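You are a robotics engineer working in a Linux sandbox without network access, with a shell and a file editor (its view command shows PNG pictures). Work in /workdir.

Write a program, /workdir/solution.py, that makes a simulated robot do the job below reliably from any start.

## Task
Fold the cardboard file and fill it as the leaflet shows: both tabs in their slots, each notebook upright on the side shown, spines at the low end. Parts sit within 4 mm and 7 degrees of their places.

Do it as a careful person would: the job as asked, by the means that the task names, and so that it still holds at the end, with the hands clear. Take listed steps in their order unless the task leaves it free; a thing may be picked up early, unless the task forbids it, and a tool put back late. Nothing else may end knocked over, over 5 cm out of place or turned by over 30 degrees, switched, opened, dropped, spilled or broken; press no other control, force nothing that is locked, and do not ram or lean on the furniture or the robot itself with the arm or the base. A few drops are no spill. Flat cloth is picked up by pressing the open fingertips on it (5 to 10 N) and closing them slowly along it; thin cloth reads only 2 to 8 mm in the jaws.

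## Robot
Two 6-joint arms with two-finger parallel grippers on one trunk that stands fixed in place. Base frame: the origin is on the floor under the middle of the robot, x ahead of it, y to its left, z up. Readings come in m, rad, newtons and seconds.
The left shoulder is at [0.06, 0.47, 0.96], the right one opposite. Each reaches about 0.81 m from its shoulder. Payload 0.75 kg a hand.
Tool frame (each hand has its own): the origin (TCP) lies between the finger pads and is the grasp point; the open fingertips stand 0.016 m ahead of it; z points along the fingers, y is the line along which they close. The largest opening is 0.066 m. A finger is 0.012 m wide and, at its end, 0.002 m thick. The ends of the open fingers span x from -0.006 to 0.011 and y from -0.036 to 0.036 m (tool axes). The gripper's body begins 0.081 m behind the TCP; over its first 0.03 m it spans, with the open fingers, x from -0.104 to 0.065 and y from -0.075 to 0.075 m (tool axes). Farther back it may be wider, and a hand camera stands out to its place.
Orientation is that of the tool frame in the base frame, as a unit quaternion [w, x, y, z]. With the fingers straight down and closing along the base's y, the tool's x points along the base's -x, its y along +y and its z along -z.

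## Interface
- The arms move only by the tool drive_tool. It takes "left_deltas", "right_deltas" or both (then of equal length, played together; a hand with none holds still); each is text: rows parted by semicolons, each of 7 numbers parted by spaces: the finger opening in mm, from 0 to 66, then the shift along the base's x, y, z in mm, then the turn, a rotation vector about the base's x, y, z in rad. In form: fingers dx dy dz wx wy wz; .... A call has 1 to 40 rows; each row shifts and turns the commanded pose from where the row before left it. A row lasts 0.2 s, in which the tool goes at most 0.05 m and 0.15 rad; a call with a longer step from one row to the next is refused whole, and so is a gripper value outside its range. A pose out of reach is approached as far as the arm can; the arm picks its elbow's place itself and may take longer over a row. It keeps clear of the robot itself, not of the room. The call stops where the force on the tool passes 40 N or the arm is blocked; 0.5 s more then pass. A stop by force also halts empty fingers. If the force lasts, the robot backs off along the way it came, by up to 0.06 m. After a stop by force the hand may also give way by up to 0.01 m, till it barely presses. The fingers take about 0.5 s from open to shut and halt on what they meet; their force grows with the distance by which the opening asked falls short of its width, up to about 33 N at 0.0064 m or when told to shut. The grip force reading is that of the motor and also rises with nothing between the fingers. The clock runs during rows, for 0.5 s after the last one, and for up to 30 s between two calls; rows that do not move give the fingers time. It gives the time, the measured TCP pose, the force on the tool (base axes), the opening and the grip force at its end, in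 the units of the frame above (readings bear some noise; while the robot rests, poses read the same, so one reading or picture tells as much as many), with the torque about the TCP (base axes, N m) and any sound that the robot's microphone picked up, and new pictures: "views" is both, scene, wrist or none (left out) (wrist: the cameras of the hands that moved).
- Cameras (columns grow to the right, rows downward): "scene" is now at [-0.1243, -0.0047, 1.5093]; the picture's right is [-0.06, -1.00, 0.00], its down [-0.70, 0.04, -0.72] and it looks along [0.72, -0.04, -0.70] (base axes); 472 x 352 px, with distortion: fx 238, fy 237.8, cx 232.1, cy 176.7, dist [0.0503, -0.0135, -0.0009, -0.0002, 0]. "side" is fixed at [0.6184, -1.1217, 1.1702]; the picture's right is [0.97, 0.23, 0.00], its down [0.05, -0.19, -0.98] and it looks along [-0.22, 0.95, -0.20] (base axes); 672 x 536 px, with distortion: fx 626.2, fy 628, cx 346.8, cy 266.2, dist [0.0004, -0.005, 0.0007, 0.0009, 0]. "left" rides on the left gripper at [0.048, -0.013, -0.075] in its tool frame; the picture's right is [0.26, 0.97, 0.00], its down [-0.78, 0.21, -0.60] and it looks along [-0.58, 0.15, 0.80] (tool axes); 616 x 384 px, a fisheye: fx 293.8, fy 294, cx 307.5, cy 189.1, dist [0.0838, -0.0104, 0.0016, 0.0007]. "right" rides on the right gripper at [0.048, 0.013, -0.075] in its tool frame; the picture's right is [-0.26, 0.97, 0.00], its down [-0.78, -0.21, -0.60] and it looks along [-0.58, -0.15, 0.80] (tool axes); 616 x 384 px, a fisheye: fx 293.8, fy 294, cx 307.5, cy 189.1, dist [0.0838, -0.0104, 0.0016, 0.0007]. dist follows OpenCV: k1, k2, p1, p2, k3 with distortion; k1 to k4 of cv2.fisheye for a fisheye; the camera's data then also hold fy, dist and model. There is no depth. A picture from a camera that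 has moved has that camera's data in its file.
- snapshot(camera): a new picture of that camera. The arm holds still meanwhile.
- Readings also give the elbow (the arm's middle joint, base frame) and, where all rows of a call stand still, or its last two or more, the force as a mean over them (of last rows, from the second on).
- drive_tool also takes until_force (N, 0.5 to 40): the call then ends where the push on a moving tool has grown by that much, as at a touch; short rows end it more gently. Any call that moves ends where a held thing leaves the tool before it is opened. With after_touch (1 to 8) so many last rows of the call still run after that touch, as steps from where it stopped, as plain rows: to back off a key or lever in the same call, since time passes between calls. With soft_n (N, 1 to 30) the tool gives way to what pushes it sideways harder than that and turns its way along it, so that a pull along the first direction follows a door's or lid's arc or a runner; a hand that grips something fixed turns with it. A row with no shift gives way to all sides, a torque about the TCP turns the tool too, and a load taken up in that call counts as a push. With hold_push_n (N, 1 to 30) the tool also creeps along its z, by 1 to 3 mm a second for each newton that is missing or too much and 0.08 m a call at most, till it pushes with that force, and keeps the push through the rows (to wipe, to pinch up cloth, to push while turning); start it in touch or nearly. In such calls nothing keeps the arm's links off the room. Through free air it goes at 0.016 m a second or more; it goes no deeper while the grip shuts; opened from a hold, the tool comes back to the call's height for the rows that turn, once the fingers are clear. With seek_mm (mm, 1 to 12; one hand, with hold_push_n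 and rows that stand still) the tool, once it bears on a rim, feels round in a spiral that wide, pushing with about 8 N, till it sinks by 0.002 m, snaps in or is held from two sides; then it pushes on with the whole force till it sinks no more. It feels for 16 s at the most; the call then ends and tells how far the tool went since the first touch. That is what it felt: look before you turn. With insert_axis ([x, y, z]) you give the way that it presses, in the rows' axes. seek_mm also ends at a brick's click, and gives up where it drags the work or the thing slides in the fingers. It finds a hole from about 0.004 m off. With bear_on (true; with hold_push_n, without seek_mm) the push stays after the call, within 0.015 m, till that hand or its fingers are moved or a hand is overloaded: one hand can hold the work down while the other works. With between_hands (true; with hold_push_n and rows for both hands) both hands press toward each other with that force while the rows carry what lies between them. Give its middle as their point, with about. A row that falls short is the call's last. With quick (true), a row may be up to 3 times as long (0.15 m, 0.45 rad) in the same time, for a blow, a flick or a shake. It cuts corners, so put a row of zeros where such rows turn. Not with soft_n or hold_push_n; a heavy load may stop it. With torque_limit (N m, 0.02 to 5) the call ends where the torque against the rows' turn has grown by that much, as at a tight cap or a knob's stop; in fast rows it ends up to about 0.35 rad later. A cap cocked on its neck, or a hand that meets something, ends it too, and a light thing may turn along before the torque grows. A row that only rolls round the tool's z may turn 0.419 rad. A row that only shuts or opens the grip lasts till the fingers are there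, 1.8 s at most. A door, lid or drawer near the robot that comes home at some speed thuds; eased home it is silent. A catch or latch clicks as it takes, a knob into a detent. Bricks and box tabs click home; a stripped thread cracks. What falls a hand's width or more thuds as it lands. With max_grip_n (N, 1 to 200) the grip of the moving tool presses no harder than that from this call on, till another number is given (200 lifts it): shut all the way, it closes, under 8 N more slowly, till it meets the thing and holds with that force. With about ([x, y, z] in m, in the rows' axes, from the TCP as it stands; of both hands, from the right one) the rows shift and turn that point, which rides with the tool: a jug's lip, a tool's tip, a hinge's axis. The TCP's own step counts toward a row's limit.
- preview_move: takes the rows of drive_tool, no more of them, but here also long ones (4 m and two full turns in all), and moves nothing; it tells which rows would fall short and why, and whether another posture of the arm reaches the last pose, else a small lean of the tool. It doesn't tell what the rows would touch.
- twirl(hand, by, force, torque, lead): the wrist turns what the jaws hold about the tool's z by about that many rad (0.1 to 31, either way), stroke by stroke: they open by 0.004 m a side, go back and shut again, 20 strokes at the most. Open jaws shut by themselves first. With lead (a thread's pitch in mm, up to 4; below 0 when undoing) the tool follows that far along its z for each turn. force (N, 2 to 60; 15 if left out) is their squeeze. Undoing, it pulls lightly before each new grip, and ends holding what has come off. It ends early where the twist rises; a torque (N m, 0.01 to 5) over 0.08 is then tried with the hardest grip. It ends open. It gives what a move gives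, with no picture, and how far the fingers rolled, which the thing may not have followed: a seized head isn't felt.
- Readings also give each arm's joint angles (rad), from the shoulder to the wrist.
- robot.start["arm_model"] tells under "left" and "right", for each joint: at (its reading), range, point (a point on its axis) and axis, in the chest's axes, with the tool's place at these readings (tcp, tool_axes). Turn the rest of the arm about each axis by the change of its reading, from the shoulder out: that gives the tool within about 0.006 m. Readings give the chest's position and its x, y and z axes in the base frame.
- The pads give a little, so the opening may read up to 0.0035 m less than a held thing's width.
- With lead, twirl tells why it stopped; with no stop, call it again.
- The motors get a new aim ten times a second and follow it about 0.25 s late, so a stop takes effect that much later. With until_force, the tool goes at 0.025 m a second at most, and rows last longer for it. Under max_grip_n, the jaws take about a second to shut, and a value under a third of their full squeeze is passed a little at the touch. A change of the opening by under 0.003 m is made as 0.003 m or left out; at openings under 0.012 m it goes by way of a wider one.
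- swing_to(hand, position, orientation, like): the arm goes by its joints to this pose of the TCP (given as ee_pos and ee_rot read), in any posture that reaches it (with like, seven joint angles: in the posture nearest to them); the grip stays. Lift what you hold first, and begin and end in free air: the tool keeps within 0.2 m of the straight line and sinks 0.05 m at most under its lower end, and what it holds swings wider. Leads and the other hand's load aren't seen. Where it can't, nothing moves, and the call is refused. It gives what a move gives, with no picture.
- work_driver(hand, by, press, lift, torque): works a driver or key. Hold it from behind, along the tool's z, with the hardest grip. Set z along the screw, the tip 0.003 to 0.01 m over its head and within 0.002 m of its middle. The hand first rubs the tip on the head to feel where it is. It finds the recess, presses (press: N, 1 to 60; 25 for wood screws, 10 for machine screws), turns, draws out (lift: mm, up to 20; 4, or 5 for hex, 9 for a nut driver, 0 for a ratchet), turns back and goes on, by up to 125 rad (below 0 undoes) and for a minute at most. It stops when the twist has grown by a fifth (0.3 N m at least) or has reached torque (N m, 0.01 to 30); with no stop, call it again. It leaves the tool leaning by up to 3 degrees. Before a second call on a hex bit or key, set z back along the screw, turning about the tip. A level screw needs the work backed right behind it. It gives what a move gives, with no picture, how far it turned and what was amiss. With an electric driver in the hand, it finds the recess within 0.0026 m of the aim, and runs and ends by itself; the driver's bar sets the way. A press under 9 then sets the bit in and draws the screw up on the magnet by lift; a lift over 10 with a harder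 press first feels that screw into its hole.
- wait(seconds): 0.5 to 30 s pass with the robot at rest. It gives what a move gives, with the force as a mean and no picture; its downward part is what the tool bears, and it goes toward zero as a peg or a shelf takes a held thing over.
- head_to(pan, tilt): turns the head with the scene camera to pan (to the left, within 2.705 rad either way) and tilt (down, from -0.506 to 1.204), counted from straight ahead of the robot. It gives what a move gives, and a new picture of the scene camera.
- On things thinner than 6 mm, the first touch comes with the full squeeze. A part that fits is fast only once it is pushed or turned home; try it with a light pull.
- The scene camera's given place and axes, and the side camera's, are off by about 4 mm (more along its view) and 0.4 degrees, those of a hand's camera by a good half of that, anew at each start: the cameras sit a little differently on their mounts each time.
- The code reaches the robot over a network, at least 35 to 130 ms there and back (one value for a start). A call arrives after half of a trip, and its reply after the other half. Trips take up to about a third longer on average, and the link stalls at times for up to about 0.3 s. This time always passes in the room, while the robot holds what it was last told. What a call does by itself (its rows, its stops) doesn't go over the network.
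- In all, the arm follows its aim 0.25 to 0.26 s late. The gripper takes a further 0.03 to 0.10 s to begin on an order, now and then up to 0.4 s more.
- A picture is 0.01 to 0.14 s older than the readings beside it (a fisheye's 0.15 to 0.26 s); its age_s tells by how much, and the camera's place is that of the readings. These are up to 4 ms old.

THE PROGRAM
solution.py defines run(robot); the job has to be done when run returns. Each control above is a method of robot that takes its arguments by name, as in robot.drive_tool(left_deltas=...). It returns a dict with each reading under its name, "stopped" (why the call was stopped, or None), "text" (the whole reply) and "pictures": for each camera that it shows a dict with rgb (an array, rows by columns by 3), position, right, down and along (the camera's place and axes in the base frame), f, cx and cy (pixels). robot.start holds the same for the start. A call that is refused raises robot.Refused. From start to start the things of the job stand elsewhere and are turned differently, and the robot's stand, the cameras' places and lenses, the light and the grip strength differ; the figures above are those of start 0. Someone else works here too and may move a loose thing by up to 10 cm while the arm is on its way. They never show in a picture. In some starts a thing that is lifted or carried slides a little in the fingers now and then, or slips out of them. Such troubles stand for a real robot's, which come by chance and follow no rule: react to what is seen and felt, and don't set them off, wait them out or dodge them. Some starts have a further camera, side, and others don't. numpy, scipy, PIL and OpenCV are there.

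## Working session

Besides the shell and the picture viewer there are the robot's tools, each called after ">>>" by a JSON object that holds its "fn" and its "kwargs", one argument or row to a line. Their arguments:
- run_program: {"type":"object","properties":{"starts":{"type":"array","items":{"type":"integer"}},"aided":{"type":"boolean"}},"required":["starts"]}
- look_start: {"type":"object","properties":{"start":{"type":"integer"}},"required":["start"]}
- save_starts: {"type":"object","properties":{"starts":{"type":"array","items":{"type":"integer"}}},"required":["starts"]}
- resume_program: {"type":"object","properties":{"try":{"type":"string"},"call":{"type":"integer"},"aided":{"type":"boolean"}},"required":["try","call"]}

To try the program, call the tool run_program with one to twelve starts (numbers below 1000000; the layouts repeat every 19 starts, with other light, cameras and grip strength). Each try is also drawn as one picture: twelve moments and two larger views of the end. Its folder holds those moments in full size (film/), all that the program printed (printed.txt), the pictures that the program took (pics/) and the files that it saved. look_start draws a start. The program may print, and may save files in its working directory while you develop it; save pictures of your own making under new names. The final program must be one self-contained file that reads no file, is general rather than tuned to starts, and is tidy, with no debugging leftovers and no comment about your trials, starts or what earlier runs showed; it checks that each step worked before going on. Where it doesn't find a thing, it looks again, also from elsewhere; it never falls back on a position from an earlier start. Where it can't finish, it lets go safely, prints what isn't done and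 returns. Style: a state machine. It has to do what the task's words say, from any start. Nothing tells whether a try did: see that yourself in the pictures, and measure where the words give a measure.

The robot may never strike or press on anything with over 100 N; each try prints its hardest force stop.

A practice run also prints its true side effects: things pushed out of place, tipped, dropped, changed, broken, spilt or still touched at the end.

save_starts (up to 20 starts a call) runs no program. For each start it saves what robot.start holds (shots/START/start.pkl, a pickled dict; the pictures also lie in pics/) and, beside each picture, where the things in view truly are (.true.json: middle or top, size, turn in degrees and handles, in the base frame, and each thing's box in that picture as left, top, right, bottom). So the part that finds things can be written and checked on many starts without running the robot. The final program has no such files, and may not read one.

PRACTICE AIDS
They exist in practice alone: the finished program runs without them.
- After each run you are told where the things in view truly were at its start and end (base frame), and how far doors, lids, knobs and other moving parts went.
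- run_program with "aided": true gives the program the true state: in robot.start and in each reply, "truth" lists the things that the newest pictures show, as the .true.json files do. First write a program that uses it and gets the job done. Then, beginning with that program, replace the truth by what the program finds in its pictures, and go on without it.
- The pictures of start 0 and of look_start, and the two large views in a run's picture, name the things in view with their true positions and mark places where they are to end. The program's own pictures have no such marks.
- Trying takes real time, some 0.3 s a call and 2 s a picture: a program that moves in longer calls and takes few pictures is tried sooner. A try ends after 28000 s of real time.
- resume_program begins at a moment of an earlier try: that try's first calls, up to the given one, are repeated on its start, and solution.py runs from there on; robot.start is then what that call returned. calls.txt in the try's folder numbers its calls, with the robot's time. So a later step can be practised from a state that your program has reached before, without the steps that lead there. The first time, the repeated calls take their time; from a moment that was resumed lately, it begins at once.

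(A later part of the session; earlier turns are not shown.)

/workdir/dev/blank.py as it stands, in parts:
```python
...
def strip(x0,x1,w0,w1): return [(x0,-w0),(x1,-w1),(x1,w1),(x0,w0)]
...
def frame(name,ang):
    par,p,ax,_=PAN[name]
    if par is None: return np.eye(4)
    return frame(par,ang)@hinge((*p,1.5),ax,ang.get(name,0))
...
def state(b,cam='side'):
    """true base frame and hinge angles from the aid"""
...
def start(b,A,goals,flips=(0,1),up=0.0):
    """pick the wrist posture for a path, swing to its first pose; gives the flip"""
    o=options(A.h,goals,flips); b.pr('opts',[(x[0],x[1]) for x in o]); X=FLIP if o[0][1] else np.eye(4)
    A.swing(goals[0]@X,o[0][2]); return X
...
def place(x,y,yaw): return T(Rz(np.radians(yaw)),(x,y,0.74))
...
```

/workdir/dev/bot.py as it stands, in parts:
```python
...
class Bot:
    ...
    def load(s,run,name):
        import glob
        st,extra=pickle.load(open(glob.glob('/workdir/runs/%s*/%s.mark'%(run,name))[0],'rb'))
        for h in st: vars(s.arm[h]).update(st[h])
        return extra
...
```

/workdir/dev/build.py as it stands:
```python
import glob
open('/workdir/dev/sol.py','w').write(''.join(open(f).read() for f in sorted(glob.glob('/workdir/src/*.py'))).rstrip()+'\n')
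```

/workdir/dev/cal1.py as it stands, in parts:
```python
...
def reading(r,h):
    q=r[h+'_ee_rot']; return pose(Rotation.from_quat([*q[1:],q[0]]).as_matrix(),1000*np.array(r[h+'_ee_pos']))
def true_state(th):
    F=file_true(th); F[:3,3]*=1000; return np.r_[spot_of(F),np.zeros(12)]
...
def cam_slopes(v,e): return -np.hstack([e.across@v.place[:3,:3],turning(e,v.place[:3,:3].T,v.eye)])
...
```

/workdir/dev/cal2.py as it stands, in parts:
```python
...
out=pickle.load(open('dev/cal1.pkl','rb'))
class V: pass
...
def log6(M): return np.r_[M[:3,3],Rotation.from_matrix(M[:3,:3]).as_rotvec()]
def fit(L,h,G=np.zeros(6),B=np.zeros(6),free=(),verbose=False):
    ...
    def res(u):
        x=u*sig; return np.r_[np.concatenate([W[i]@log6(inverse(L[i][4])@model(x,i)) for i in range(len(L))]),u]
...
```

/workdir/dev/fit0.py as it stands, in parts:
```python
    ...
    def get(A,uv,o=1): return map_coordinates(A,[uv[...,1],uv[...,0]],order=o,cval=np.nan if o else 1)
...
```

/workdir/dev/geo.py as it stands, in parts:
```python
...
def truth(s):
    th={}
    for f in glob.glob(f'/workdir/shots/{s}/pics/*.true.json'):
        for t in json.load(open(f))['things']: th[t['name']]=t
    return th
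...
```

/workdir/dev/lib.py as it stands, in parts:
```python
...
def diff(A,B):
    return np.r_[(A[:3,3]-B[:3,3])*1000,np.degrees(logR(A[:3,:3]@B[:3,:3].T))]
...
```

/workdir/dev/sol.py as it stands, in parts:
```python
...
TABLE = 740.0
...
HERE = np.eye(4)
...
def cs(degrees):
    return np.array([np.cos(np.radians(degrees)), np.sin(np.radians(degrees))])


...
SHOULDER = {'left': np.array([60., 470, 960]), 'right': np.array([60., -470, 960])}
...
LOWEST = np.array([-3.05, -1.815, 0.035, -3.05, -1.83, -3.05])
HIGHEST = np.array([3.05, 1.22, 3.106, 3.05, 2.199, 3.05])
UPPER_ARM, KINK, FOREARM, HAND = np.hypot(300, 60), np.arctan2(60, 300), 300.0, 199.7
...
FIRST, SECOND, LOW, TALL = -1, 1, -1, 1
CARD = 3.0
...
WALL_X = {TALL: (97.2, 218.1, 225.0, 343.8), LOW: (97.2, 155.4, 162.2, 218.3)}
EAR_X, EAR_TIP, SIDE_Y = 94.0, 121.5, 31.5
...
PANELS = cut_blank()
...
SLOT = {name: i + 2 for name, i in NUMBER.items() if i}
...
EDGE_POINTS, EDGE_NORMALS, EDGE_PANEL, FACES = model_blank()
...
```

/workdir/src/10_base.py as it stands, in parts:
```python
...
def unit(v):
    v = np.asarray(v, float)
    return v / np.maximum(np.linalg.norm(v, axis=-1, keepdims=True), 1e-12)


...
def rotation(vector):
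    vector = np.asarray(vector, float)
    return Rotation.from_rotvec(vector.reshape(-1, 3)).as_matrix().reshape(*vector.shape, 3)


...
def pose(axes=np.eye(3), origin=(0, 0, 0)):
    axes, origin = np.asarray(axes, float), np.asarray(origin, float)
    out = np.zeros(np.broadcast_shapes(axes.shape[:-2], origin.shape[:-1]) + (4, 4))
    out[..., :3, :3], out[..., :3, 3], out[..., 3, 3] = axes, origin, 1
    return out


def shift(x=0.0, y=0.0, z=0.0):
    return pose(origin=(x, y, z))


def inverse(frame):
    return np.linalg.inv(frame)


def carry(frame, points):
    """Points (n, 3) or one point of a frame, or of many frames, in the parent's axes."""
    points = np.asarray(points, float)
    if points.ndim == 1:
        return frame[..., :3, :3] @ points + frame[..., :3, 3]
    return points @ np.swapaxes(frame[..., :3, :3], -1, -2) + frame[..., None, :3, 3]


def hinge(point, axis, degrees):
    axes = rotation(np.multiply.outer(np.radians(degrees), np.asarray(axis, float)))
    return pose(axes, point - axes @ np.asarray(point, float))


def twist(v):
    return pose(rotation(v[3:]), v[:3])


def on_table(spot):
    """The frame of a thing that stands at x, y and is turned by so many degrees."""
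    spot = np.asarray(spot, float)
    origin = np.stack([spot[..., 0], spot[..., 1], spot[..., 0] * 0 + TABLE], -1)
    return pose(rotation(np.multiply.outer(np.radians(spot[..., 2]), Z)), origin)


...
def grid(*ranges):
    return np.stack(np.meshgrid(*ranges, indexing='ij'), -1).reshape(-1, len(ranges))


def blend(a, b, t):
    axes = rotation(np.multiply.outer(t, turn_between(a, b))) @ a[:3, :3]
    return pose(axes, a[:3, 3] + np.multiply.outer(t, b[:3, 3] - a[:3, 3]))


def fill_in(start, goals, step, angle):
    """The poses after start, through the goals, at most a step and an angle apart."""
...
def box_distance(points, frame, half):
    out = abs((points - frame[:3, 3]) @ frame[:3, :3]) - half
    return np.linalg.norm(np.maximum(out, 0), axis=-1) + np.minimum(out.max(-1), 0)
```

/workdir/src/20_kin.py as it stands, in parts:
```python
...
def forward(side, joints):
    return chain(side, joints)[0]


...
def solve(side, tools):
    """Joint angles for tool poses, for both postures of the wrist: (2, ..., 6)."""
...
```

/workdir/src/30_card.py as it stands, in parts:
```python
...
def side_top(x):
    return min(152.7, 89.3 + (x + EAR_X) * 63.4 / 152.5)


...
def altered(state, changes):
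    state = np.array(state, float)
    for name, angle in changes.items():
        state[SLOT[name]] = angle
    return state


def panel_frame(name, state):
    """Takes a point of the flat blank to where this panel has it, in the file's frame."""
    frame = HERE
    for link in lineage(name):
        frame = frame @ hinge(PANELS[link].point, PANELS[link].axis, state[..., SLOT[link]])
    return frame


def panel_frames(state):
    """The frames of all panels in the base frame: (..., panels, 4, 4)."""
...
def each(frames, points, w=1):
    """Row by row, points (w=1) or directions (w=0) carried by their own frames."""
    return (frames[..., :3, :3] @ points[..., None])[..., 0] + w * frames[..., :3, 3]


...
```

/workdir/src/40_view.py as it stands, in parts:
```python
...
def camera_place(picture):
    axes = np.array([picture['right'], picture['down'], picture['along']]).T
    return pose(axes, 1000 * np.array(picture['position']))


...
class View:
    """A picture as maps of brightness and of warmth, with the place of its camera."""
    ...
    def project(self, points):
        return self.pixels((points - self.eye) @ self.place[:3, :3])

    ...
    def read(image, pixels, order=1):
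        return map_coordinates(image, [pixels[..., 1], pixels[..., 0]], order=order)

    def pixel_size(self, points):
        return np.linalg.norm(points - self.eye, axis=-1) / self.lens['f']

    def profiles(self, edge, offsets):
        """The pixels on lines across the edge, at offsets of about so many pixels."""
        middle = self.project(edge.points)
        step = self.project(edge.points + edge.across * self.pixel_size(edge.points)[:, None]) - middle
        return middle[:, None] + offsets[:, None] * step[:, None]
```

View /workdir/dev/a.png

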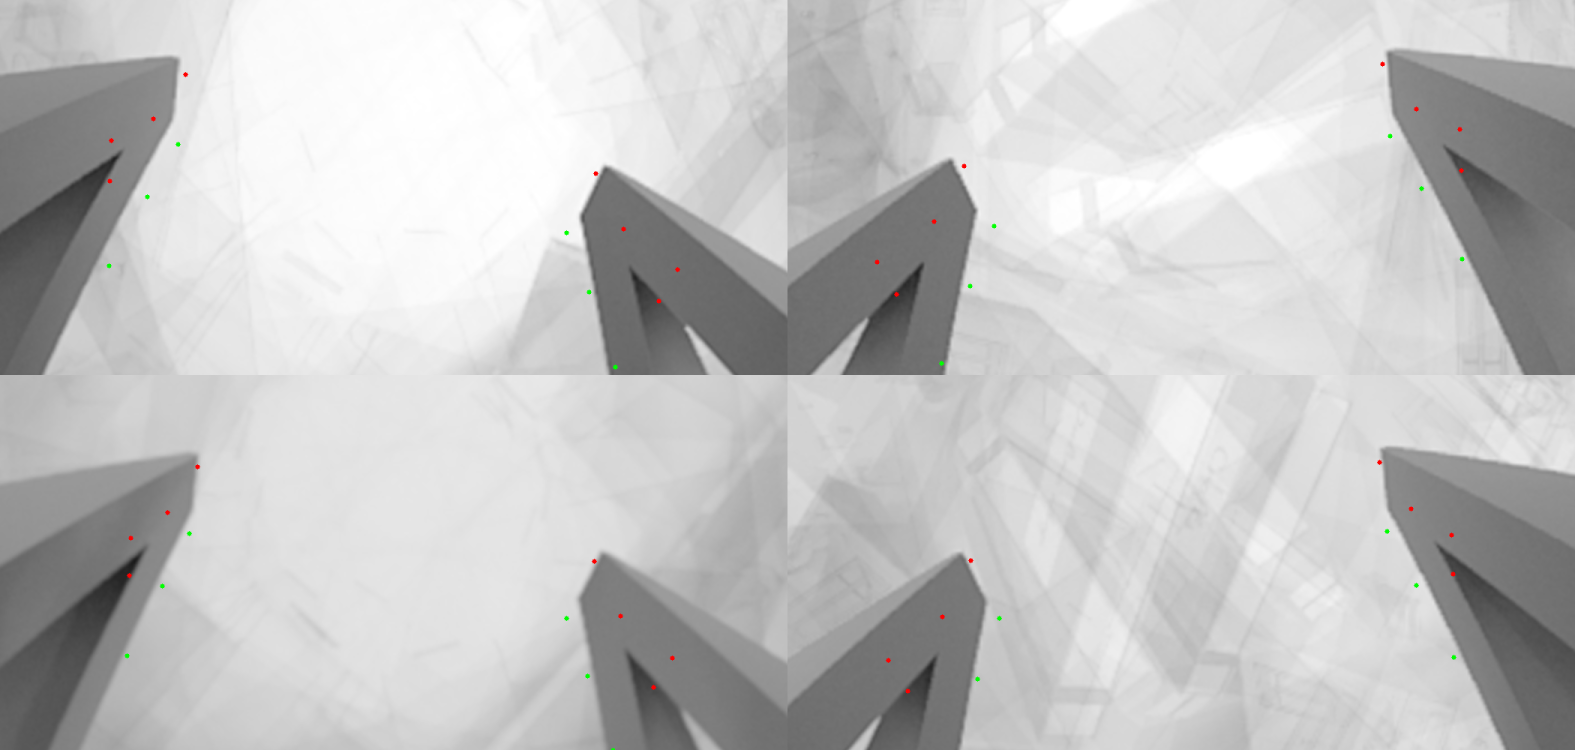

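```bash
cd /workdir; cat > dev/cal5.py <<'E'
from cal2 import *
# polyline: outer far point, corner A, corner B, inner far point (y>0 finger)
poly=np.array([(8.,41,-4),(6.5,34,17),(-4.5,33.5,17),(-6.5,33.5,-8)])
def fingers(poly,eye):
    P=[];N=[];K=[]
    for s in (1,-1):
        p=poly*[1,s,1]; c=p.mean(0)
        for i in range(3):
            for t in np.linspace(.15,.85,8):
                x=p[i]+t*(p[i+1]-p[i]); n=unit(np.cross(p[i+1]-p[i],x-eye)); n*=np.sign(n@(x-c)); P.append(x); N.append(n); k=np.zeros((4,3)); k[i]=(1-t)*n*[1,s,1]; k[i+1]=t*n*[1,s,1]; K.append(k.ravel())
    return Contour(np.array(P),np.array(N),None,None),np.array(K)
V=[]
for s in range(19):
    d=pickle.load(open(f'shots/{s}/start.pkl','rb'))
    for h in SHOULDER: p=d['pictures'][h]; m=inverse(reading(d,h))@camera_place(p); V.append((View(p,m),m,np.diag([2.6]*3+[.0026]*3)**2))
for f,(st,L) in out.items():
    D=pickle.load(open(f,'rb'))
    for h in SHOULDER:
        c,x,tip=fit(L,h,free='p'); m=[l for l in L if l[0]==h][0][3]@twist(x[6:12]); P=[v[4] for v in D['views'] if v[1]==h]
        v=View(P[0],m); v.light=np.mean([View(p,m).light for p in P],0); V.append((v,m,np.diag([.8,.8,1.5]+[.002]*3)**2))
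for v,m,C in V:
    e,K=fingers(poly,v.eye); g=grid(*[np.arange(-8,8.1,1)]*3); a=v.project(e.points+e.across-g[:,None]); b=v.project(e.points-e.across-g[:,None])
    v.place=shift(*g[np.clip(v.read(v.light,a)-v.read(v.light,b),0,.6).sum(1).argmax()])@m
p0=poly.copy()
for R in (8,6,4,3,3,3):
    n=12+6*len(V); H=np.zeros((n,n)); b=np.zeros(n); res=[]
    for i,(v,m,C) in enumerate(V):
        e,K=fingers(poly,v.eye); offs=np.arange(-R,R+.01,.25); g=v.read(v.light,v.profiles(e,offs+1))-v.read(v.light,v.profiles(e,offs-1)); r=offs[g.argmax(1)]; w=(g.max(1)>.15)/(1+(r/(R/3))**2)
        J=np.hstack([K,cam_slopes(v,e)])/v.pixel_size(e.points)[:,None]; ix=np.r_[0:12,12+6*i:18+6*i]; H[np.ix_(ix,ix)]+=J.T@(J*w[:,None]); b[ix]+=J.T@(w*r)
        H[np.ix_(ix[12:],ix[12:])]+=np.linalg.inv(C); b[ix[12:]]-=np.linalg.inv(C)@log6(inverse(m)@v.place); res.append(np.median(abs(r)))
    H[:12,:12]+=np.diag([.01,.01,10]+[.01]*6+[.01,.01,10]); x=np.linalg.solve(H,b); poly=poly+x[:12].reshape(4,3)
    for i,(v,m,C) in enumerate(V): v.place=v.place@twist(x[12+6*i:18+6*i])
print(poly,np.round(res,2)); print(np.sqrt(np.diag(np.linalg.inv(H))[:12]))
d=np.array([v.eye-m[:3,3] for v,m,C in V]); print(d[:38].mean(0),d[:38].std(0)); print(d[38:])
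E
python3 dev/cal5.py
```

```text
[[12.18 42.59 -4.  ]
 [ 9.35 32.27 13.68]
 [-0.21 31.94 12.9 ]
 [-7.84 34.08 -8.  ]] [0.12 0.25 0.25 0.25 0.25 0.25 0.25 1.   0.25 0.25 0.25 0.25 0.25 0.25 0.25 0.25 0.25 0.25 0.25 0.25 0.12 0.25 0.25 0.25 0.25 0.75 0.25 0.   0.25 0.25 0.25 0.25 0.25 0.25 0.25 0.25 0.25 0.5  0.25
 0.25 0.25 0.25 0.25 0.25 0.25 0.25]
[0.55 1.7  0.32 0.74 0.59 1.62 0.9  0.58 1.61 1.48 0.75 0.32]
[ 0.    0.41 -0.86] [2.47 1.48 2.92]
[[-1.13  0.9   2.18]
 [-0.89 -0.32  2.29]
 [-0.43  0.23  0.61]
 [-0.55 -0.45  1.15]
 [-0.47  0.6   0.1 ]
 [ 0.32 -0.51  0.52]
 [-0.86  0.43  1.9 ]
 [-0.28 -0.72  0.27]]
```

```bash
cd /workdir; cat runs/050_start5/solution.py; cat runs/050_start5/out.txt | sed "s/'//g" | grep -v tip | head -30 | cut -c1-150; echo; cat runs/053_start5/solution.py; grep -n "def curl" -A14 dev/ops_old.py; tail -22 runs/053_start5/out.txt | cut -c1-170
```

```text
import sys; sys.path.insert(0,'/workdir/dev')
from ops import *
def run(robot):
    b=Bot(robot,OFF5); L,R=b.L,b.R
    F,a=show(b,'begin'); s=1
    F,a=perform(b,F,a,lambda a:[rollface(a,s,skew=k) for k in (25,10)])
    b.mark('rolled')
begin {lwt: 1, liw: 1, fsle: 70, ssle: 77, fs: 17, fste: 76} [383. 264. 740.] [-102.    0.    0.] op 63.9 [ 5.6 -0.5 -4.2]
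variant 0
margin 0.37 1 0
  grip {lwt: 1, liw: 1, fsle: 70, ssle: 77, fs: 17, fste: 76} [383. 264. 740.] [-102.   -0.    0.] op 1.7 [8.  0.4 7.5]
  bent {lwt: 1, liw: 1, fsle: 70, ssle: 39, fs: 17, ss: 20, fste: 76} [385. 266. 742.] [-101.    0.    3.] op 2.0 [8.1 0.6 0.6]
  45 {lwt: 1, liw: 1, fsle: 70, ssle: 39, fs: 17, ss: 40, fste: 76} [386. 266. 742.] [-101.    0.    3.] op 2.0 [ 7.7 -0.6 -0.4]
  rolled {lwt: 1, liw: 1, fsle: 70, ssle: 38, fs: 17, ss: 53, fste: 76} [383. 267. 741.] [-101.   -0.    2.] op 2.0 [ 6.8 -0.8  0. ]
  back {lwt: 1, liw: 1, fsle: 70, ssle: 77, fs: 17, ss: 24, fste: 76} [380. 267. 743.] [-102.    0.   -5.] op 1.7 [ 4.5 -1.7 -2.6]
done {lwt: 1, liw: 1, fsle: 70, ssle: 76, fs: 17, ss: 23, fste: 76} [379. 263. 740.] [-103.   -0.    0.] op 29.9 [-1.6 -0.8 -4.7]
MARK rolled 22 208.6

import sys; sys.path.insert(0,'/workdir/dev')
from ops import *
def run(robot):
    b=Bot(robot,OFF5); L,R=b.L,b.R
    F,a=show(b,'begin')
    tall=lambda s:lambda a:[ear(a,s,1,138,t0,k) for t0 in (45,55) for k in (20,0,-20,40)]
    F,a=perform(b,F,a,tall(1),verbose=False)
    if a['sste']<60: return
    for s in (1,-1):
        F,a=perform(b,F,a,lambda a:[side(a,s,x,-90*s+g*s,104,t0) for t0 in (55,65) for x,g in ((45,20),(70,0),(45,0),(45,40),(70,-20))],verbose=False)
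        if a['fs'[s>0]+'s']<45: return
    b.mark('sides')
    F,a=perform(b,F,a,lambda a:[pitch(a,s,1,66,g,105,t=80) for s in (-1,1) for g in (55,65)])
    F,a=perform(b,F,a,lambda a:[pitch(a,s,-1,x,g,108,t=80) for x,g in ((0,20),(70,45)) for s in (-1,1)],verbose=False)
    b.mark('walls')
    F,a=perform(b,F,a,lambda a:[curl(a,-1)]); b.mark('lowcurl')
    F,a=perform(b,F,a,lambda a:[pinch(a,-1)]); b.mark('low')
    F,a=perform(b,F,a,lambda a:[curl(a,1)],verbose=False); b.mark('tallcurl')
    F,a=perform(b,F,a,lambda a:[pinch(a,1)]); b.mark('tall')
96:def curl(a,e,lean=118,end=235,p0=None,p1=None,h1=88):
97-    n='lt'[e>0]; h=np.array([a.get(n+k,0) for k in ('ow','wt','iw')]); s=48 if e>0 else 40; d0=sum(h); p0=max(d0,50) if p0 is None else p0; p1=min(145,p0+118-d0) if p1 is None else p1; d1=d0+p1-p0
98-    def P(h,pitch): x,z=chainxz(e,*h,s)-(6*cs(pitch) if sum(h)>10 else 0); return xz(e,x,z,pitch)
99-    op=Op().go(back(P(h,p0),70),op=66).go(back(P(h,p0),12)).go(P(h,p0),v=0.006).do('grip',0,max_grip_n=22).do('show','pinched')
100-    H=lambda d:np.array([min(d-2*min(d/5,12),h1),*[(d-min(d-2*min(d/5,12),h1))/2]*2])
101-    for ts in ((.15,.3,.45,.6),(.7,.8),(.9,1)): op.go(*[up(P(H(d0+(d1-d0)*t),p0+(p1-p0)*t),4) for t in ts]).do('show','bent')
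102-    op.do('grip',0,max_grip_n=12); mid=lambda d:(92,d-92-min(10,(d-92)/2),min(10,(d-92)/2))
103-    op.go(P(mid(d1+12),p1)).do('show','in').go(*[P(mid(d),p) for d,p in zip(np.linspace(d1+12,180,4)[1:],np.linspace(p1,lean,4)[1:])],v=0.012).do('show','level')
104-    op.go(*[P(mid(d),lean) for d in np.linspace(180,end,5)[1:]],v=0.012).do('show','curled').do('wait',1.5).do('grip',66)
105-    return op.go(P(mid(215),lean),P(mid(180),lean),P(mid(150),lean),up(back(P(mid(150),lean),40),20))
106-def pinch(a,e,drag=25):
107-    n='lt'[e>0]; h=[a.get(n+k,0) for k in ('ow','wt','iw')]; L=122.4 if e>0 else 59.6; d=50 if e>0 else 36; w=d+14; xa,za=chainxz(e,h[0],0,0,-6.9)
108-    P=lambda x,z,w=w:xz(e,x+14-w/2,z,90,None); x1=97-drag; S=74 if e>0 else 46; f0=np.degrees(np.arccos((w-11)/S)); fs=np.linspace(f0,88,9); ws=S*np.cos(np.radians(fs))+11; zs=L-4-S*np.sin(np.radians(fs))
109-    op=Op().go(P(xa,za+d+45),op=w).do('grip',w,max_grip_n=200).go(P(xa,za-0.15*d),v=0.01).do('show','down').go(P(x1,L-0.5*d),v=0.01).do('show','dragged').go(P(x1,zs[0]),v=0.008).do('show','deep')
110-    for k in (slice(1,4),slice(4,7),slice(7,9)): op.go(*[P(x1-10*(w-o)/w,z,o) for o,z in zip(ws[k],zs[k])],op=ws[k],v=1).do('show','closing')
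done {'ssle': 75, 'low': 55, 'lwt': 56, 'liw': 78, 'fsle': 74, 'ss': 42, 'fs': 42, 'sste': 79, 'fste': 75, 'tow': 32, 'twt': -1} [484. 530. 747.] [140.   4.   0.] op 66.0
variant 0
margin 0.52 0 0
  TEXT ['stopped in row 5 (left hand): the force on the tool passed its limit at 51 N (the readings are from after the stop); the commanded pose is now the measured one']
  TEXT ['stopped in row 6 (left hand): the force on the tool passed its limit at 44 N (the readings are from after the stop); the commanded pose is now the measured one']
  TEXT ['stopped in row 6 (left hand): the force on the tool passed its limit at 40 N (the readings are from after the stop); the commanded pose is now the measured one']
done {'ssle': 75, 'low': 49, 'lwt': 55, 'liw': 77, 'fsle': 74, 'ss': 43, 'fs': 43, 'sste': 104, 'fste': 104, 'tow': 100, 'twt': 144, 'tiw': -119} [549. 480. 740.] [143.  
MARK tallcurl 167 473.4
variant 0
margin 0.77 0 0
  down {'ssle': 75, 'low': 48, 'lwt': 54, 'liw': 77, 'fsle': 74, 'ss': 43, 'fs': 43, 'sste': 79, 'fste': 76, 'tow': 49, 'twt': 84, 'tiw': -63} [601. 456. 740.] [-148.    
      tip [  52.  -102.7  112.5] err [ 0.3  0.5 -0.4  0.3 -0.2  0. ]
  dragged {'ssle': 75, 'low': 48, 'lwt': 54, 'liw': 77, 'fsle': 74, 'ss': 43, 'fs': 43, 'sste': 79, 'fste': 76, 'tow': 49, 'twt': 84, 'tiw': -63} [601. 456. 740.] [-148. 
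      tip [ 50.6 -99.2  96.8] err [ 0.3  0.5 -0.5  0.3 -0.1 -0. ]
  deep {'ssle': 75, 'low': 48, 'lwt': 54, 'liw': 77, 'fsle': 74, 'ss': 43, 'fs': 43, 'sste': 79, 'fste': 76, 'tow': 49, 'twt': 84, 'tiw': -63} [601. 456. 740.] [-148.    
      tip [ 51.8 -98.5  49.3] err [-0.3 -0.8 -1.   0.4  0.2  0.1]
  closing {'ssle': 75, 'low': 48, 'lwt': 54, 'liw': 77, 'fsle': 74, 'ss': 43, 'fs': 48, 'sste': 79, 'fste': 76, 'tow': 47, 'twt': 83, 'tiw': -63} [603. 495. 740.] [-131. 
      tip [ 49.5 -95.8  58.2] err [ 5.3 -2.6  7.4  0.1 -1.6 -1.2]
  shut {'ssle': 75, 'low': 48, 'lwt': 54, 'liw': 77, 'fsle': 74, 'ss': 43, 'fs': 55, 'sste': 79, 'fste': 76, 'tow': 47, 'twt': 83, 'tiw': -63} [601. 505. 740.] [-128.   -
      tip [ 50.4 -87.   68. ] err [ 9.1 -4.3 17.9 -0.2 -3.1 -1.2]
done {'ssle': 75, 'low': 48, 'lwt': 54, 'liw': 77, 'fsle': 74, 'ss': 43, 'fs': 51, 'sste': 79, 'fste': 76, 'tow': 46, 'twt': 82, 'tiw': -63} [591. 517. 740.] [-124.    0.
MARK tall 185 493.3
```

```bash
cd /workdir/src; cat > 60_moves.py <<'E'

# ------------------------------------------------------------ folding moves
# A move is a script of fingertip poses in the file's frame: z along the fingers, y as they close.

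FULL = 200


class Script(list):
    def go(self, *poses, opening=None, step=20, angle=0.1):
        self.append(('move', poses, dict(opening=opening, step=step, angle=angle)))
        return self

    def do(self, action, *args):
        self.append((action, args, {}))
        return self

    def path(self):
        poses = [p for action, args, _ in self if action == 'move' for p in args]
        return np.array(poses[:1] + fill_in(poses[0], poses[1:], 45, 0.25))


def hand(tip, along, closing):
    z = unit(along)
    y = unit(closing - z * (z @ closing))
    return pose(np.array([np.cross(y, z), y, z]).T, tip)


def back(tip, distance):
    return tip @ shift(z=-distance)


def up(tip, distance):
    return shift(z=distance) @ tip


def face_hold(point, heading):
    """The fingers lie on both faces of the flat card and point along a heading."""
    return hand((*point, CARD / 2), (*cs(heading), 0), Z)


def at_angle(state, name, hold):
    """Where a hold on a panel is, as a function of that panel's crease."""
    return lambda angle: panel_frame(name, altered(state, {name: angle})) @ hold


def sweep(where, start, end, n=5):
    return [where(angle) for angle in np.linspace(start, end, n)]


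def hook_ear(state, s, press=20, grip=12):
    """One fingertip holds the side down while the other lifts the low ear by its edge."""
    crease = np.array([-EAR_X, 58 * s, 0])
    anchor, ear = crease + (30, 0, CARD), EAR_TIP - EAR_X

    def jaws(angle, gap=0):
        edge = crease + (ear + gap) * np.array([-cs(angle)[0], 0, cs(angle)[1]])
        closing = unit(edge - anchor)
        return hand((anchor + edge) / 2, closing * closing[2] - Z, closing)

    script = Script().go(up(jaws(0), 70), opening=64).go(up(jaws(0, 6), 12)).go(jaws(0, 6), step=4)
    script.do('press', press).do('grip', 0, grip).go(*sweep(jaws, 0, 65)[1:], angle=0.05)
    return script.do('pause', 1.5).do('loosen').go(up(jaws(65), 70))


def scoop(state, name, edge, heading, slope, depth, nip):
    """Slide one finger under a panel's edge and shut on it while raising it to the hand's slope."""
    rest = state[SLOT[name]]
    slope = max(slope, rest)
    tip = at_angle(state, name, face_hold(edge, heading))(slope)
    along, normal = tip[:3, 2], tip[:3, 1]
    inward = unit(np.cross(panel_frame(name, state)[:3, :3] @ PANELS[name].axis, Z))
    inward *= np.sign(inward @ along)

    def rim(angle):
        return at_angle(state, name, shift(*edge))(angle)[:3, 3]

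    def under(angle, opening):
        return pose(tip[:3, :3], rim(angle) + deep * along + opening / 2 * normal)

    deep = np.clip((rim(rest)[2] - 1.5 - 2 * normal[2]) / -along[2], 2, depth)
    angles = np.linspace(rest, slope, 5)
    wedge = deep * np.tan(np.radians(slope - angles)) + CARD
    wide = np.clip(wedge[0] + 13, 24, 64)
    before = shift(*-(18 + deep * (along @ inward)) * inward) @ under(rest, wide)
    closing = np.linspace(wide, wedge[0], 4)[1:]
    script = Script().go(up(before, 60), opening=wide).go(before).go(under(rest, wide), step=8)
    script.go(*[under(rest, w) for w in closing], opening=closing, step=50).do('grip', 0, nip)
    script.go(*map(under, angles[1:], wedge[1:]), step=50).do('grip', 0, FULL)
    return script, face_hold(edge + deep * cs(heading), heading), slope


def let_go(script, tip, opening, distance):
    return script.do('grip', opening).go(back(tip, distance), up(back(tip, distance), 35))


def fold_ear(state, s, e, slope, skew):
    name, edge = ('ear', s, e), np.array([e * EAR_TIP, s * (105 if e == TALL else 62)])
    heading = 180 + skew * s if e == TALL else -skew * s
    script, hold, slope = scoop(state, name, edge, heading, slope, 20, 12)
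    at = at_angle(state, name, hold)
    script.go(*sweep(at, slope, 136, 8)).do('pause', 1.5).go(*sweep(at, 136, 79))
    return let_go(script, at(79), 20, 45)


def start_side(state, s, skew):
    """Roll a flat side up by its low ear, so that a finger fits under it afterwards."""
    side, ear = ('side', s), ('ear', s, LOW)
    hold = face_hold((-101, 56 * s), -skew * s)

    def at(ear_angle, side_angle):
        return panel_frame(ear, altered(state, {ear: ear_angle, side: side_angle})) @ hold

    rest = at(state[SLOT[ear]], state[SLOT[side]])
    script = Script().go(back(rest, 70), opening=36).go(back(rest, 30)).go(rest, step=8).do('grip', 0, FULL)
    script.go(at(62, state[SLOT[side]] + 3), at(50, 12), at(38, 25), at(38, 42), at(38, 58), angle=0.07)
    script.do('pause', 1.5).go(at(38, 45), at(38, 35), at(55, 22), at(76, 20))
    return let_go(script, at(76, 20), 30, 50)


def fold_side(state, s, x, skew, slope):
    name = 'side', s
    script, hold, slope = scoop(state, name, np.array([x, s * side_top(x)]), (skew - 90) * s, slope, 36, 22)
    at = at_angle(state, name, hold)
    script.go(*sweep(at, slope, 102, 6)).do('pause', 1.5).go(*sweep(at, 102, 54))
    return let_go(script, at(54), 24, 60)


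def take_side(state, s, x, skew):
    """Grip a raised side by its faces."""
    at = at_angle(state, ('side', s), face_hold((x, s * (side_top(x) - 25)), (skew - 90) * s))
    rest = at(state[SLOT['side', s]])
    return Script().go(back(rest, 72), opening=36).go(rest, step=12).do('grip', 0, FULL), at, rest


def fold_outer_wall(state, e, s, x, skew):
    """Stand the file on its end: the table folds the strip that lies on it."""
    script, at, rest = take_side(state, s, x, skew * e)

    def tipped(angle):
        return hinge((e * WALL_X[e][0], 0, 0), e * Y, angle) @ at(80)

    script.go(*sweep(tipped, 0, 101, 7)).do('pause', 1.5).go(*sweep(tipped, 101, 0, 7), rest)
    return script.do('grip', 36).go(back(rest, 72))


def strip_angles(state, e):
    return state[[SLOT[part, e] for part in ('outer', 'top', 'inner')]]


def along_strip(e, angles, distance):
    """How far out and how high a point of the inner wall is."""
    x = WALL_X[e]
    lengths = (x[1] - x[0], x[2] - x[1], distance)
    return np.array([x[0], CARD / 2]) + cs(np.cumsum(angles)) @ lengths


def over_end(e, point, pitch, across=True):
    """A hand in the middle plane; at a pitch of 90 it points down, at less it points inward."""
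    along = np.array([-e * cs(pitch)[0], 0, -cs(pitch)[1]])
    return hand((e * point[0], 0, point[1]), along, Y if across else np.cross(Y, along))


def curl_low_wall(state, pitch):
    """Pinch the inner wall by its edges and pull it over into the file, bending the strip's top."""
    rest = strip_angles(state, LOW)

    def at(angles, lean=118):
        return over_end(LOW, along_strip(LOW, angles, 40), lean)

    def curled(total):
        return at((92, 0.6 * (total - 92), 0.4 * (total - 92)))

    script = Script().go(back(at(rest, pitch), 70), opening=66).go(at(rest, pitch), step=8).do('grip', 0, 16)
    script.go(*[at(rest + t * ((92, 13, 13) - rest), pitch + t * (118 - pitch)) for t in np.linspace(0.2, 1, 5)])
    script.go(*sweep(curled, 140, 240, 6), step=10).do('pause', 1.5).do('grip', 66)
    return script.go(*sweep(curled, 215, 150, 3), up(back(curled(150), 40), 20))


def crease_tall_wall(state, skew):
    """Bend the inner wall against the rest of the strip."""
    name, heading = ('inner', TALL), 180 - skew
    end = WALL_X[TALL][3]
    edge = np.array([end, -20 * np.sign(skew)] if abs(skew) < 45 else [end - 25, -27 * np.sign(skew)])
    at = at_angle(state, name, face_hold(edge + 28 * cs(heading), heading))
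    outer, top, rest = strip_angles(state, TALL)
    most = 140 - outer - top
    script = Script().go(back(at(rest), 73), opening=40).go(at(rest), step=12).do('grip', 0, FULL)
    script.go(*sweep(at, rest, most, 7)).do('pause', 1.5).go(*sweep(at, most, 0.55 * most, 4))
    return script.do('grip', 30).go(back(at(0.55 * most), 68))


def curl_tall_wall(state, pitch):
    """Pinch the inner wall by its edges, turn it over, lead it down into the file and pull the top over."""
    rest, turn, lean = strip_angles(state, TALL), 78, 118

    def at(angles, pitch, inward=0):
        return over_end(TALL, along_strip(TALL, angles, 98) - (inward, 0), pitch)

    def hanging(total, pitch=lean):
        return at((94, 14, total - 108), pitch)

    bent = np.array([rest[0] + 0.38 * turn, 10, rest[1] + rest[2] + 0.62 * turn - 10])
    low = along_strip(TALL, (94, 65, 105), 98)
    script = Script().go(back(at(rest, pitch), 70), opening=66).go(at(rest, pitch), step=8).do('grip', 0, 28)
    script.go(*[at(rest + t * (bent - rest), pitch + t * turn, 8 * t) for t in (0.25, 0.5, 0.75, 1)])
    script.do('grip', 0, 12).go(hanging(195, pitch + turn), hanging(210, (pitch + turn + lean) / 2), step=15)
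    script.go(hanging(225), hanging(238), hanging(250), step=11).do('grip', 0, 28).go(at((94, 18, 148), lean), step=5)
    script.go(over_end(TALL, low, lean), over_end(TALL, low - (0, 18), lean), step=3).do('pause', 1.5)
    script.go(over_end(TALL, low, lean)).do('grip', 66)
    return script.go(*[over_end(TALL, low + way, lean) for way in ((-30, 15), (-70, 80), (-70, 170))])


def straddle(state, e, opening, pitch):
    """Put the open fingers over the curled strip and stand it up; also gives the upright hand's poses."""
    rest, drag, k = strip_angles(state, e), 15, (opening - 6) / 37

    def at(outer, pitch, deep, gap, drag=0):
        top = along_strip(e, (outer, 0, 0), WALL_X[e][1] - WALL_X[e][2]) - (drag, 0)
        return over_end(e, top + (CARD / 2 + gap - opening / 2) * cs(pitch - 90) - deep * cs(pitch), pitch, False)

    def upright(height, opening, inward=0, lean=0):
        return over_end(e, (WALL_X[e][0] + CARD / 2 - drag - inward - opening / 2, height), 90 + lean, False)

    touch = (opening - 6) * np.tan(np.radians(rest.sum() - 90 - pitch))
    deep = max(touch + 8, 15 * k)
    script = Script().go(at(rest[0], pitch, min(touch, 0) - 45, 7), opening=opening)
    script.go(at(rest[0], pitch, touch - 8, 7), step=12).go(at(rest[0], pitch, deep, 7), step=6)
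    script.go(*[at(rest[0] + t * (92 - rest[0]), pitch + t * (90 - pitch), deep + t * (25 * k - deep),
                   7 - 7 * min(1, 3 * t), drag * t) for t in np.linspace(0, 1, 7)[1:]], step=10)
    return script, upright


def latch_low_wall(state, pitch):
    """Close the fingers on the doubled wall step by step, so that the tab finds its slot."""
    script, upright = straddle(state, LOW, 42, pitch)
    script.go(upright(4, 42, 5), step=6)
    for opening in (33, 26, 22, 19, 16, 13, 10):
        script.go(upright(4, opening, 5), opening=opening, step=50)
    return script.do('grip', 0, FULL).do('grip', 40).go(upright(8, 40, -9), upright(90, 40, -9))


def latch_tall_wall(state, pitch):
    """Close the fingers lightly on the doubled wall, and push its top down with the palm."""
    script, upright = straddle(state, TALL, 62, pitch)

    def pushing(height):
        return upright(height, 10, -4, 4)

    script.go(upright(56, 62, 5), step=8).go(upright(51, 35, 3), upright(51, 16), opening=(35, 16), step=50)
    script.go(pushing(51)).do('grip', 0, 8).go(pushing(23), step=3).go(pushing(40))
    return script.do('grip', 0, FULL).do('grip', 40).go(upright(45, 40, -14), upright(150, 40, -14))


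def stand_side(state, s, x, skew):
    """Bring a side upright, so that its ears slide into the doubled end walls."""
    script, at, _ = take_side(state, s, x, skew)
    script.go(*sweep(at, state[SLOT['side', s]], 94), step=8).do('pause', 2).go(at(90))
    return script.do('grip', 24).go(back(at(90), 70))


def handles(state):
    """The ways to take hold of the whole file: the fingertips' pose, the opening and the grip's force."""
    found = []
    for e, x in ((LOW, -188), (TALL, 262)):
        if abs(strip_angles(state, e)).sum() < 12:
            found.append((hand((x, 0, 0), -Z, Y), 66, 22))
    if latched(state, LOW):
        found.append((hand((-WALL_X[LOW][0] + 3.4 - 40 * cs(state[SLOT['outer', LOW]])[0], 0, 30), -Z, X), 40, FULL))
    else:
        for s in (FIRST, SECOND):
            if state[SLOT['side', s]] > 40:
                found += [(take_side(state, s, 20, skew)[2], 36, FULL) for skew in (0, 35, -35)]
    return found


def latched(state, e):
    outer, top, inner = strip_angles(state, e)
    return outer > 74 and outer + top + inner > 250


def slide_file(handle, goal):
    """Carry the file just above the table to a goal, given in its own frame."""
    tip, opening, force = handle
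    script = Script().go(back(tip, 80), opening=opening).go(back(tip, 12)).go(tip, step=4).do('grip', 0, force)
    script.go(*(blend(HERE, goal, np.linspace(0, 1, 7)) @ up(tip, 4)), goal @ up(tip, 1), step=15, angle=0.08)
    return script.do('grip', opening).go(goal @ back(tip, 80))


Fold = namedtuple('Fold', 'name done moves result')


def above(name, angle):
    return lambda state: state[SLOT[name]] > angle


def moves(make, *choices):
    return lambda state: [make(state, *choice) for choice in choices]


def plan_folds():
    """The folds in their order: how to tell that one is done, the ways to do it, and what it leaves."""
    folds = []
    for s, word in ((FIRST, 'first'), (SECOND, 'second')):
        side, low, tall = ('side', s), ('ear', s, LOW), ('ear', s, TALL)
        folds += [
            Fold(f'lift the {word} low ear', above(low, 19), moves(hook_ear, (s,)), {low: 28}),
            Fold(f'crease the {word} low ear', above(low, 60),
                 moves(fold_ear, *[(s, LOW, *way) for way in ((48, 0), (52, 15), (52, -15))]), {low: 75}),
            Fold(f'lift the {word} side', above(side, 13), moves(start_side, (s, 25), (s, 10)), {side: 22}),
            Fold(f'crease the {word} tall ear', above(tall, 60),
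                 moves(fold_ear, *[(s, TALL, slope, skew) for slope in (45, 55) for skew in (20, 0, -20, 40)]),
                 {tall: 76})]
    for s, word in ((FIRST, 'first'), (SECOND, 'second')):
        ways = [(s, x, skew, slope) for slope in (55, 65) for x, skew in ((45, 20), (70, 0), (45, 40), (70, -20))]
        folds.append(Fold(f'fold the {word} side', above(('side', s), 40), moves(fold_side, *ways), {('side', s): 50}))
    for e, word, holds in ((TALL, 'tall', ((66, 55), (66, 65))), (LOW, 'low', ((0, 20), (70, 45)))):
        ways = [(e, s, *hold) for hold in holds for s in (FIRST, SECOND)]
        folds.append(Fold(f'raise the {word} wall', above(('outer', e), 30), moves(fold_outer_wall, *ways),
                          {('outer', e): 45}))
    folds += [
        Fold('curl the low wall', lambda state: strip_angles(state, LOW).sum() > 115,
             moves(curl_low_wall, (50,), (60,)), {('outer', LOW): 51, ('top', LOW): 84}),
        Fold('latch the low wall', lambda state: latched(state, LOW), moves(latch_low_wall, (55,), (65,)),
             {('outer', LOW): 85, ('top', LOW): 88, ('inner', LOW): 91}),
        Fold('crease the tall wall', above(('inner', TALL), 30),
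             moves(crease_tall_wall, (50,), (-50,), (30,), (-30,), (70,), (-70,)), {('inner', TALL): 45}),
        Fold('curl the tall wall', lambda state: strip_angles(state, TALL).sum() > 155,
             moves(curl_tall_wall, (70,), (62,), (80,)), {('outer', TALL): 48, ('top', TALL): 48, ('inner', TALL): 92}),
        Fold('latch the tall wall', lambda state: latched(state, TALL), moves(latch_tall_wall, (60,), (70,), (80,)),
             {('outer', TALL): 84, ('top', TALL): 83, ('inner', TALL): 97})]
    for s, word in ((FIRST, 'first'), (SECOND, 'second')):
        ways = [(s, x, skew) for x in (30, 60) for skew in (0, 25, -25, 45, -45)]
        folds.append(Fold(f'stand the {word} side', above(('side', s), 85), moves(stand_side, *ways), {('side', s): 90}))
    return folds


FOLDS = plan_folds()

E
cat > 50_room.py <<'E'

# ------------------------------------------------------------ room to move

TIP = shift(3.2, 0, 16)
FLIP = pose(rotation(np.pi * Z))
PLATFORM = (shift(-100, 0, 700), np.array([275, 620, 130]))
# Balls round the gripper, from the fingertips: x, y, z and radius.
GRIPPER = np.array([(-3, -55, -111, 26), (-3, 55, -111, 26), (-3, 0, -111, 26), (-83, 0, -116, 30), (45, 0, -94, 22),
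                    (-3, 0, -156, 40), (-3, 0, -216, 45), (0, 0, -61, 20)], float)


class Room:
    """What stands round the file, and where the table is bare."""

    CORNER, CELL = np.array([100, -600]), 10

    def __init__(self):
        self.things = {'platform': PLATFORM}
        self.bare = np.ones((90, 140), bool)

    def clearance(self, points):
        return np.min([box_distance(points, *box) for box in self.things.values()], 0)

    def holds(self, state, spots, gap=20):
        """Whether the file fits at these spots: on bare table, and clear of everything."""
        shape = each(panel_frames(np.r_[0, 0, 0, state[3:]])[EDGE_PANEL], EDGE_POINTS)[::7] - TABLE * Z
        points = carry(on_table(spots), shape)
        cells = np.round((points[:, shape[:, 2] < 30, :2] - self.CORNER) / self.CELL).astype(int)
        cells = np.clip(cells, 0, np.array(self.bare.shape) - 1)
        return self.bare[cells[..., 0], cells[..., 1]].all(1) & (self.clearance(points).min(1) > gap)


class Reach:
    """An arm's kinematics with the errors of this robot: of its stand, its joints and its camera's mount."""

    SPREAD = np.array([5] * 3 + [0.0055] * 3 + [0.003] * 3 + [0.04] * 3 + [2.6] * 3 + [0.0026] * 3)

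    def __init__(self, side, errors=np.zeros(18)):
        self.side, self.errors, self.offsets = side, errors, errors[6:12]
        self.stand = shift(*SHOULDER[side]) @ twist(errors[:6]) @ shift(*-SHOULDER[side])

    def tip(self, joints):
        return self.stand @ forward(self.side, joints + self.offsets) @ TIP

    def joints(self, tips):
        return solve(self.side, inverse(self.stand) @ tips @ inverse(TIP)) - self.offsets

    def gaps(self, tips, room):
        """How near the gripper and the forearm come to things and to the shoulder, and how near to the table."""
        balls = carry(tips, GRIPPER[:, :3])
        floor = (balls[..., 2] - TABLE - GRIPPER[:, 3]).min(-1)
        shoulder = np.linalg.norm(balls[..., :2] - SHOULDER[self.side][:2], axis=-1) - 90
        shoulder += np.maximum(balls[..., 2] - 1000, 0)
        return (np.minimum(room.clearance(balls), shoulder) - GRIPPER[:, 3]).min(-1), floor

    def margins(self, paths, room):
        """How easily paths (n, poses, 4, 4) are followed, by flip and wrist posture; in rad, 20 mm count 0.3."""
        out = []
        for tips in (paths, paths @ FLIP):
            q = self.joints(tips)
            margin = np.minimum(0.1 + np.minimum(q - LOWEST, HIGHEST - q).min(-1), abs(q[..., 4] + self.offsets[4]))
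            margin = np.minimum(margin, q[..., 2] - KINK - 0.25).min(-1)
            margin[abs(np.diff(q, axis=-2)).max((-1, -2), initial=0) > 1] = -1
            fair = margin.max(0) > 0
            things, floor = self.gaps(tips[fair], room)
            margin[:, fair] = np.minimum(margin[:, fair], np.minimum(0.015 * things, 0.1 + 0.03 * floor).min(-1))
            out.append(margin)
        return np.array(out)

E
cd ..; python3 dev/build.py; cat > dev/pl1.py <<'E'
from cal1 import *
from geo import truth
LEAF={2:(.68,.27,-91),4:(.66,.2,-89),5:(.715,.017,-100),6:(.7,.26,-88),10:(.79,.25,-97),12:(.72,.22,-88),13:(.68,.38,-50),17:(.74,.26,-89)}
def layout(s):
    th=truth(s); room=Room(); t=th.get('file leaflet'); x,y,a=(*t['centre'][:2],t['yaw']) if t else LEAF[s]
    room.things['leaflet']=(on_table((1000*x,1000*y,a))@shift(0,-26,133)@hinge((0,0,0),X,-28),np.array([210,8,150]))
    o,g=th['orange notebook'],th['green notebook']; c=500*(np.array(o['centre'])+g['centre'])
    room.things['rack']=(on_table((*c[:2],o['yaw']))@shift(z=110),np.array([82,62,110]))
    P=grid(np.arange(90)*10+100,np.arange(140)*10-600).reshape(90,140,2)
    room.bare=((P-(170,0))@unit([400,430])>0)&((P-(420,620))@unit([400,-300])>-150) if s in (0,1,8,9,13,14,16) else (P[...,0]>(270 if s in (10,17) else 215))&(P[...,1]<640)
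    return true_state(th),room
SPOTS=grid(np.arange(260,580,20),np.arange(0,450,20),np.arange(-180,180,10))
if __name__=='__main__':
  R={h:Reach(h) for h in SHOULDER}
  for s in map(int,sys.argv[1:]):
    st,room=layout(s); print('START',s,st[:3].round()); t=time.time()
    for f in FOLDS:
        spots=np.vstack([st[:3],SPOTS[room.holds(st,SPOTS)]]); W=on_table(spots)[:,None]; paths=[m.path() for m in f.moves(st)]; txt=''
        for h in R:
            m=np.max([R[h].margins(W@p,room).max((0,1)) for p in paths],0); good=m>0.25; d=np.linalg.norm((spots-st[:3])*[1,1,2],axis=1); k=np.where(good,d,1e9-m).argmin()
            txt+=' | %s here %5.2f n %4d %s'%(h[0],m[0],good.sum(),spots[k].round().astype(int) if good.any() else 'best %.2f'%m.max())
        print('%-26s %4d'%(f.name,len(spots)),txt); st=altered(st,f.result)
    print(time.time()-t)
E
python3 dev/pl1.py 16 0 7
```

```text
START 16 [359. 267. -39.]
lift the first low ear      133  | l here  0.12 n   55 [360 260 -70] | r here -0.25 n    0 best -0.25
crease the first low ear    133  | l here -0.89 n   41 [360 260 -70] | r here -0.25 n    0 best -0.25
lift the first side         134  | l here -1.00 n    0 best 0.23 | r here -0.25 n    0 best 0.06
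crease the first tall ear   155  | l here  0.12 n   36 [340 280 -60] | r here -0.25 n    8 [360  80 -60]
lift the second low ear     160  | l here  0.39 n  127 [359 267 -39] | r here -0.25 n   10 [380  20 100]
crease the second low ear   161  | l here  0.04 n   11 [320 180 -70] | r here -0.25 n    3 [380   0 110]
lift the second side        162  | l here -1.00 n   34 [340 220 -70] | r here -0.25 n    2 [380  20 110]
crease the second tall ear  196  | l here -0.04 n   59 [340 300 -60] | r here -0.25 n    0 best -0.25
fold the first side         200  | l here  0.60 n   28 [359 267 -39] | r here -0.25 n    0 best 0.14
fold the second side        278  | l here -0.48 n  126 [320 240 -60] | r here -0.25 n    0 best 0.17
raise the tall wall         443  | l here -0.25 n    0 best 0.09 | r here -0.25 n    0 best 0.05
raise the low wall         1570  | l here -0.25 n    3 [300 340 -80] | r here -0.25 n    1 [420   0 110]
curl the low wall          2374  | l here -1.00 n  620 [400 260 -50] | r here -0.25 n    0 best 0.21
latch the low wall         2865  | l here -1.00 n  836 [380 280 -50] | r here -0.25 n  149 [400  60  30]
crease the tall wall       3140  | l here -0.25 n 1614 [340 300 -70] | r here -0.25 n  580 [340 240 -50]
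curl the tall wall         3636  | l here -1.00 n  649 [320 320 -60] | r here -0.25 n    0 best -0.25
latch the tall wall        3794  | l here  0.37 n 2397 [359 267 -39] | r here -0.25 n  216 [300 100 -70]
stand the first side       4542  | l here  0.72 n 2608 [359 267 -39] | r here -0.25 n  388 [320 180 -60]
stand the second side      5468  | l here -0.25 n 3349 [340 260 -20] | r here -0.25 n  604 [ 320  220 -110]
41.91449570655823
START 0 [372. 171. -71.]
lift the first low ear      508  | l here  0.47 n  203 [372 171 -71] | r here -0.25 n    6 [420  20 -10]
crease the first low ear    509  | l here  0.43 n   96 [372 171 -71] | r here -0.25 n    0 best 0.16
lift the first side         509  | l here -1.00 n   15 [460 100 -30] | r here -0.25 n    4 [360  80  90]
crease the first tall ear   586  | l here -0.25 n   62 [380 200 -90] | r here -0.25 n   35 [360 140 -50]
lift the second low ear     598  | l here  0.58 n  325 [372 171 -71] | r here -0.25 n   22 [380  20 100]
crease the second low ear   599  | l here  0.15 n   53 [360 160 -70] | r here -0.25 n   11 [380   0 110]
lift the second side        606  | l here  0.32 n   96 [372 171 -71] | r here -0.25 n    2 [380  20 110]
crease the second tall ear  713  | l here -0.25 n  125 [340 240 -90] | r here -0.25 n    9 [520  80 150]
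fold the first side         725  | l here -0.23 n  174 [380 180 -60] | r here -0.25 n    1 [420   0 -10]
fold the second side        909  | l here  0.33 n  327 [372 171 -71] | r here -0.25 n    0 best 0.23
raise the tall wall        1212  | l here -0.25 n    4 [300 380  80] | r here -0.25 n    0 best -0.01
raise the low wall         2975  | l here -0.25 n   27 [380 240 -80] | r here -0.25 n    1 [420   0 110]
curl the low wall          4026  | l here  0.53 n  860 [372 171 -71] | r here -0.25 n    1 [340   0 130]
latch the low wall         4527  | l here  0.38 n 1359 [372 171 -71] | r here -0.25 n  235 [420   0 -10]
crease the tall wall       4765  | l here -0.25 n 2290 [ 380  180 -100] | r here  0.40 n 1126 [372 171 -71]
curl the tall wall         5197  | l here -0.25 n  786 [ 340  200 -110] | r here -0.25 n    0 best -0.25
latch the tall wall        5347  | l here -0.25 n 2735 [340 200 -80] | r here -0.25 n  278 [320 100 -90]
stand the first side       5969  | l here  0.28 n 3311 [372 171 -71] | r here  0.34 n  825 [372 171 -71]
stand the second side      6727  | l here  0.46 n 3913 [372 171 -71] | r here -0.25 n  996 [ 340  140 -100]
52.617215156555176
START 7 [380. 310. -78.]
lift the first low ear       28  | l here  0.38 n   15 [380 310 -78] | r here -0.25 n    0 best -0.25
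crease the first low ear     29  | l here  0.62 n    9 [380 310 -78] | r here -0.25 n    0 best -0.25
lift the first side          29  | l here -0.01 n    5 [ 380  340 -100] | r here -0.25 n    0 best -0.25
crease the first tall ear   123  | l here  0.39 n   87 [380 310 -78] | r here -0.25 n    0 best -0.25
lift the second low ear     125  | l here  0.60 n   91 [380 310 -78] | r here -0.25 n    0 best -0.25
crease the second low ear   125  | l here  0.33 n   56 [380 310 -78] | r here -0.25 n    0 best -0.25
lift the second side        125  | l here  0.36 n   26 [380 310 -78] | r here -0.25 n    0 best -0.00
crease the second tall ear  206  | l here  0.32 n  175 [380 310 -78] | r here -0.25 n    0 best -0.25
fold the first side         207  | l here -0.23 n    3 [340 300  60] | r here -0.25 n    0 best -0.25
fold the second side        329  | l here -0.25 n   54 [320 280 -70] | r here -0.25 n    0 best -0.25
raise the tall wall         478  | l here -0.25 n   92 [ 400  340 -100] | r here -0.25 n    0 best -0.25
raise the low wall         1295  | l here  0.39 n  272 [380 310 -78] | r here -0.25 n    0 best -0.05
curl the low wall          1891  | l here  0.80 n 1027 [380 310 -78] | r here -0.25 n    0 best -0.25
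latch the low wall         2248  | l here  0.54 n 1244 [380 310 -78] | r here -0.25 n    1 [320 100  60]
crease the tall wall       2494  | l here -0.01 n 1785 [360 320 -80] | r here -0.25 n   12 [380 120 150]
curl the tall wall         2899  | l here  0.19 n 1512 [380 320 -80] | r here -0.25 n    0 best -0.25
latch the tall wall        3048  | l here  0.67 n 2461 [380 310 -78] | r here -0.25 n    0 best -0.25
stand the first side       3731  | l here  0.32 n 2524 [380 310 -78] | r here -0.25 n    0 best 0.24
stand the second side      4504  | l here -0.05 n 3242 [360 300 -70] | r here -0.25 n    1 [420 100  80]
41.24820137023926
```

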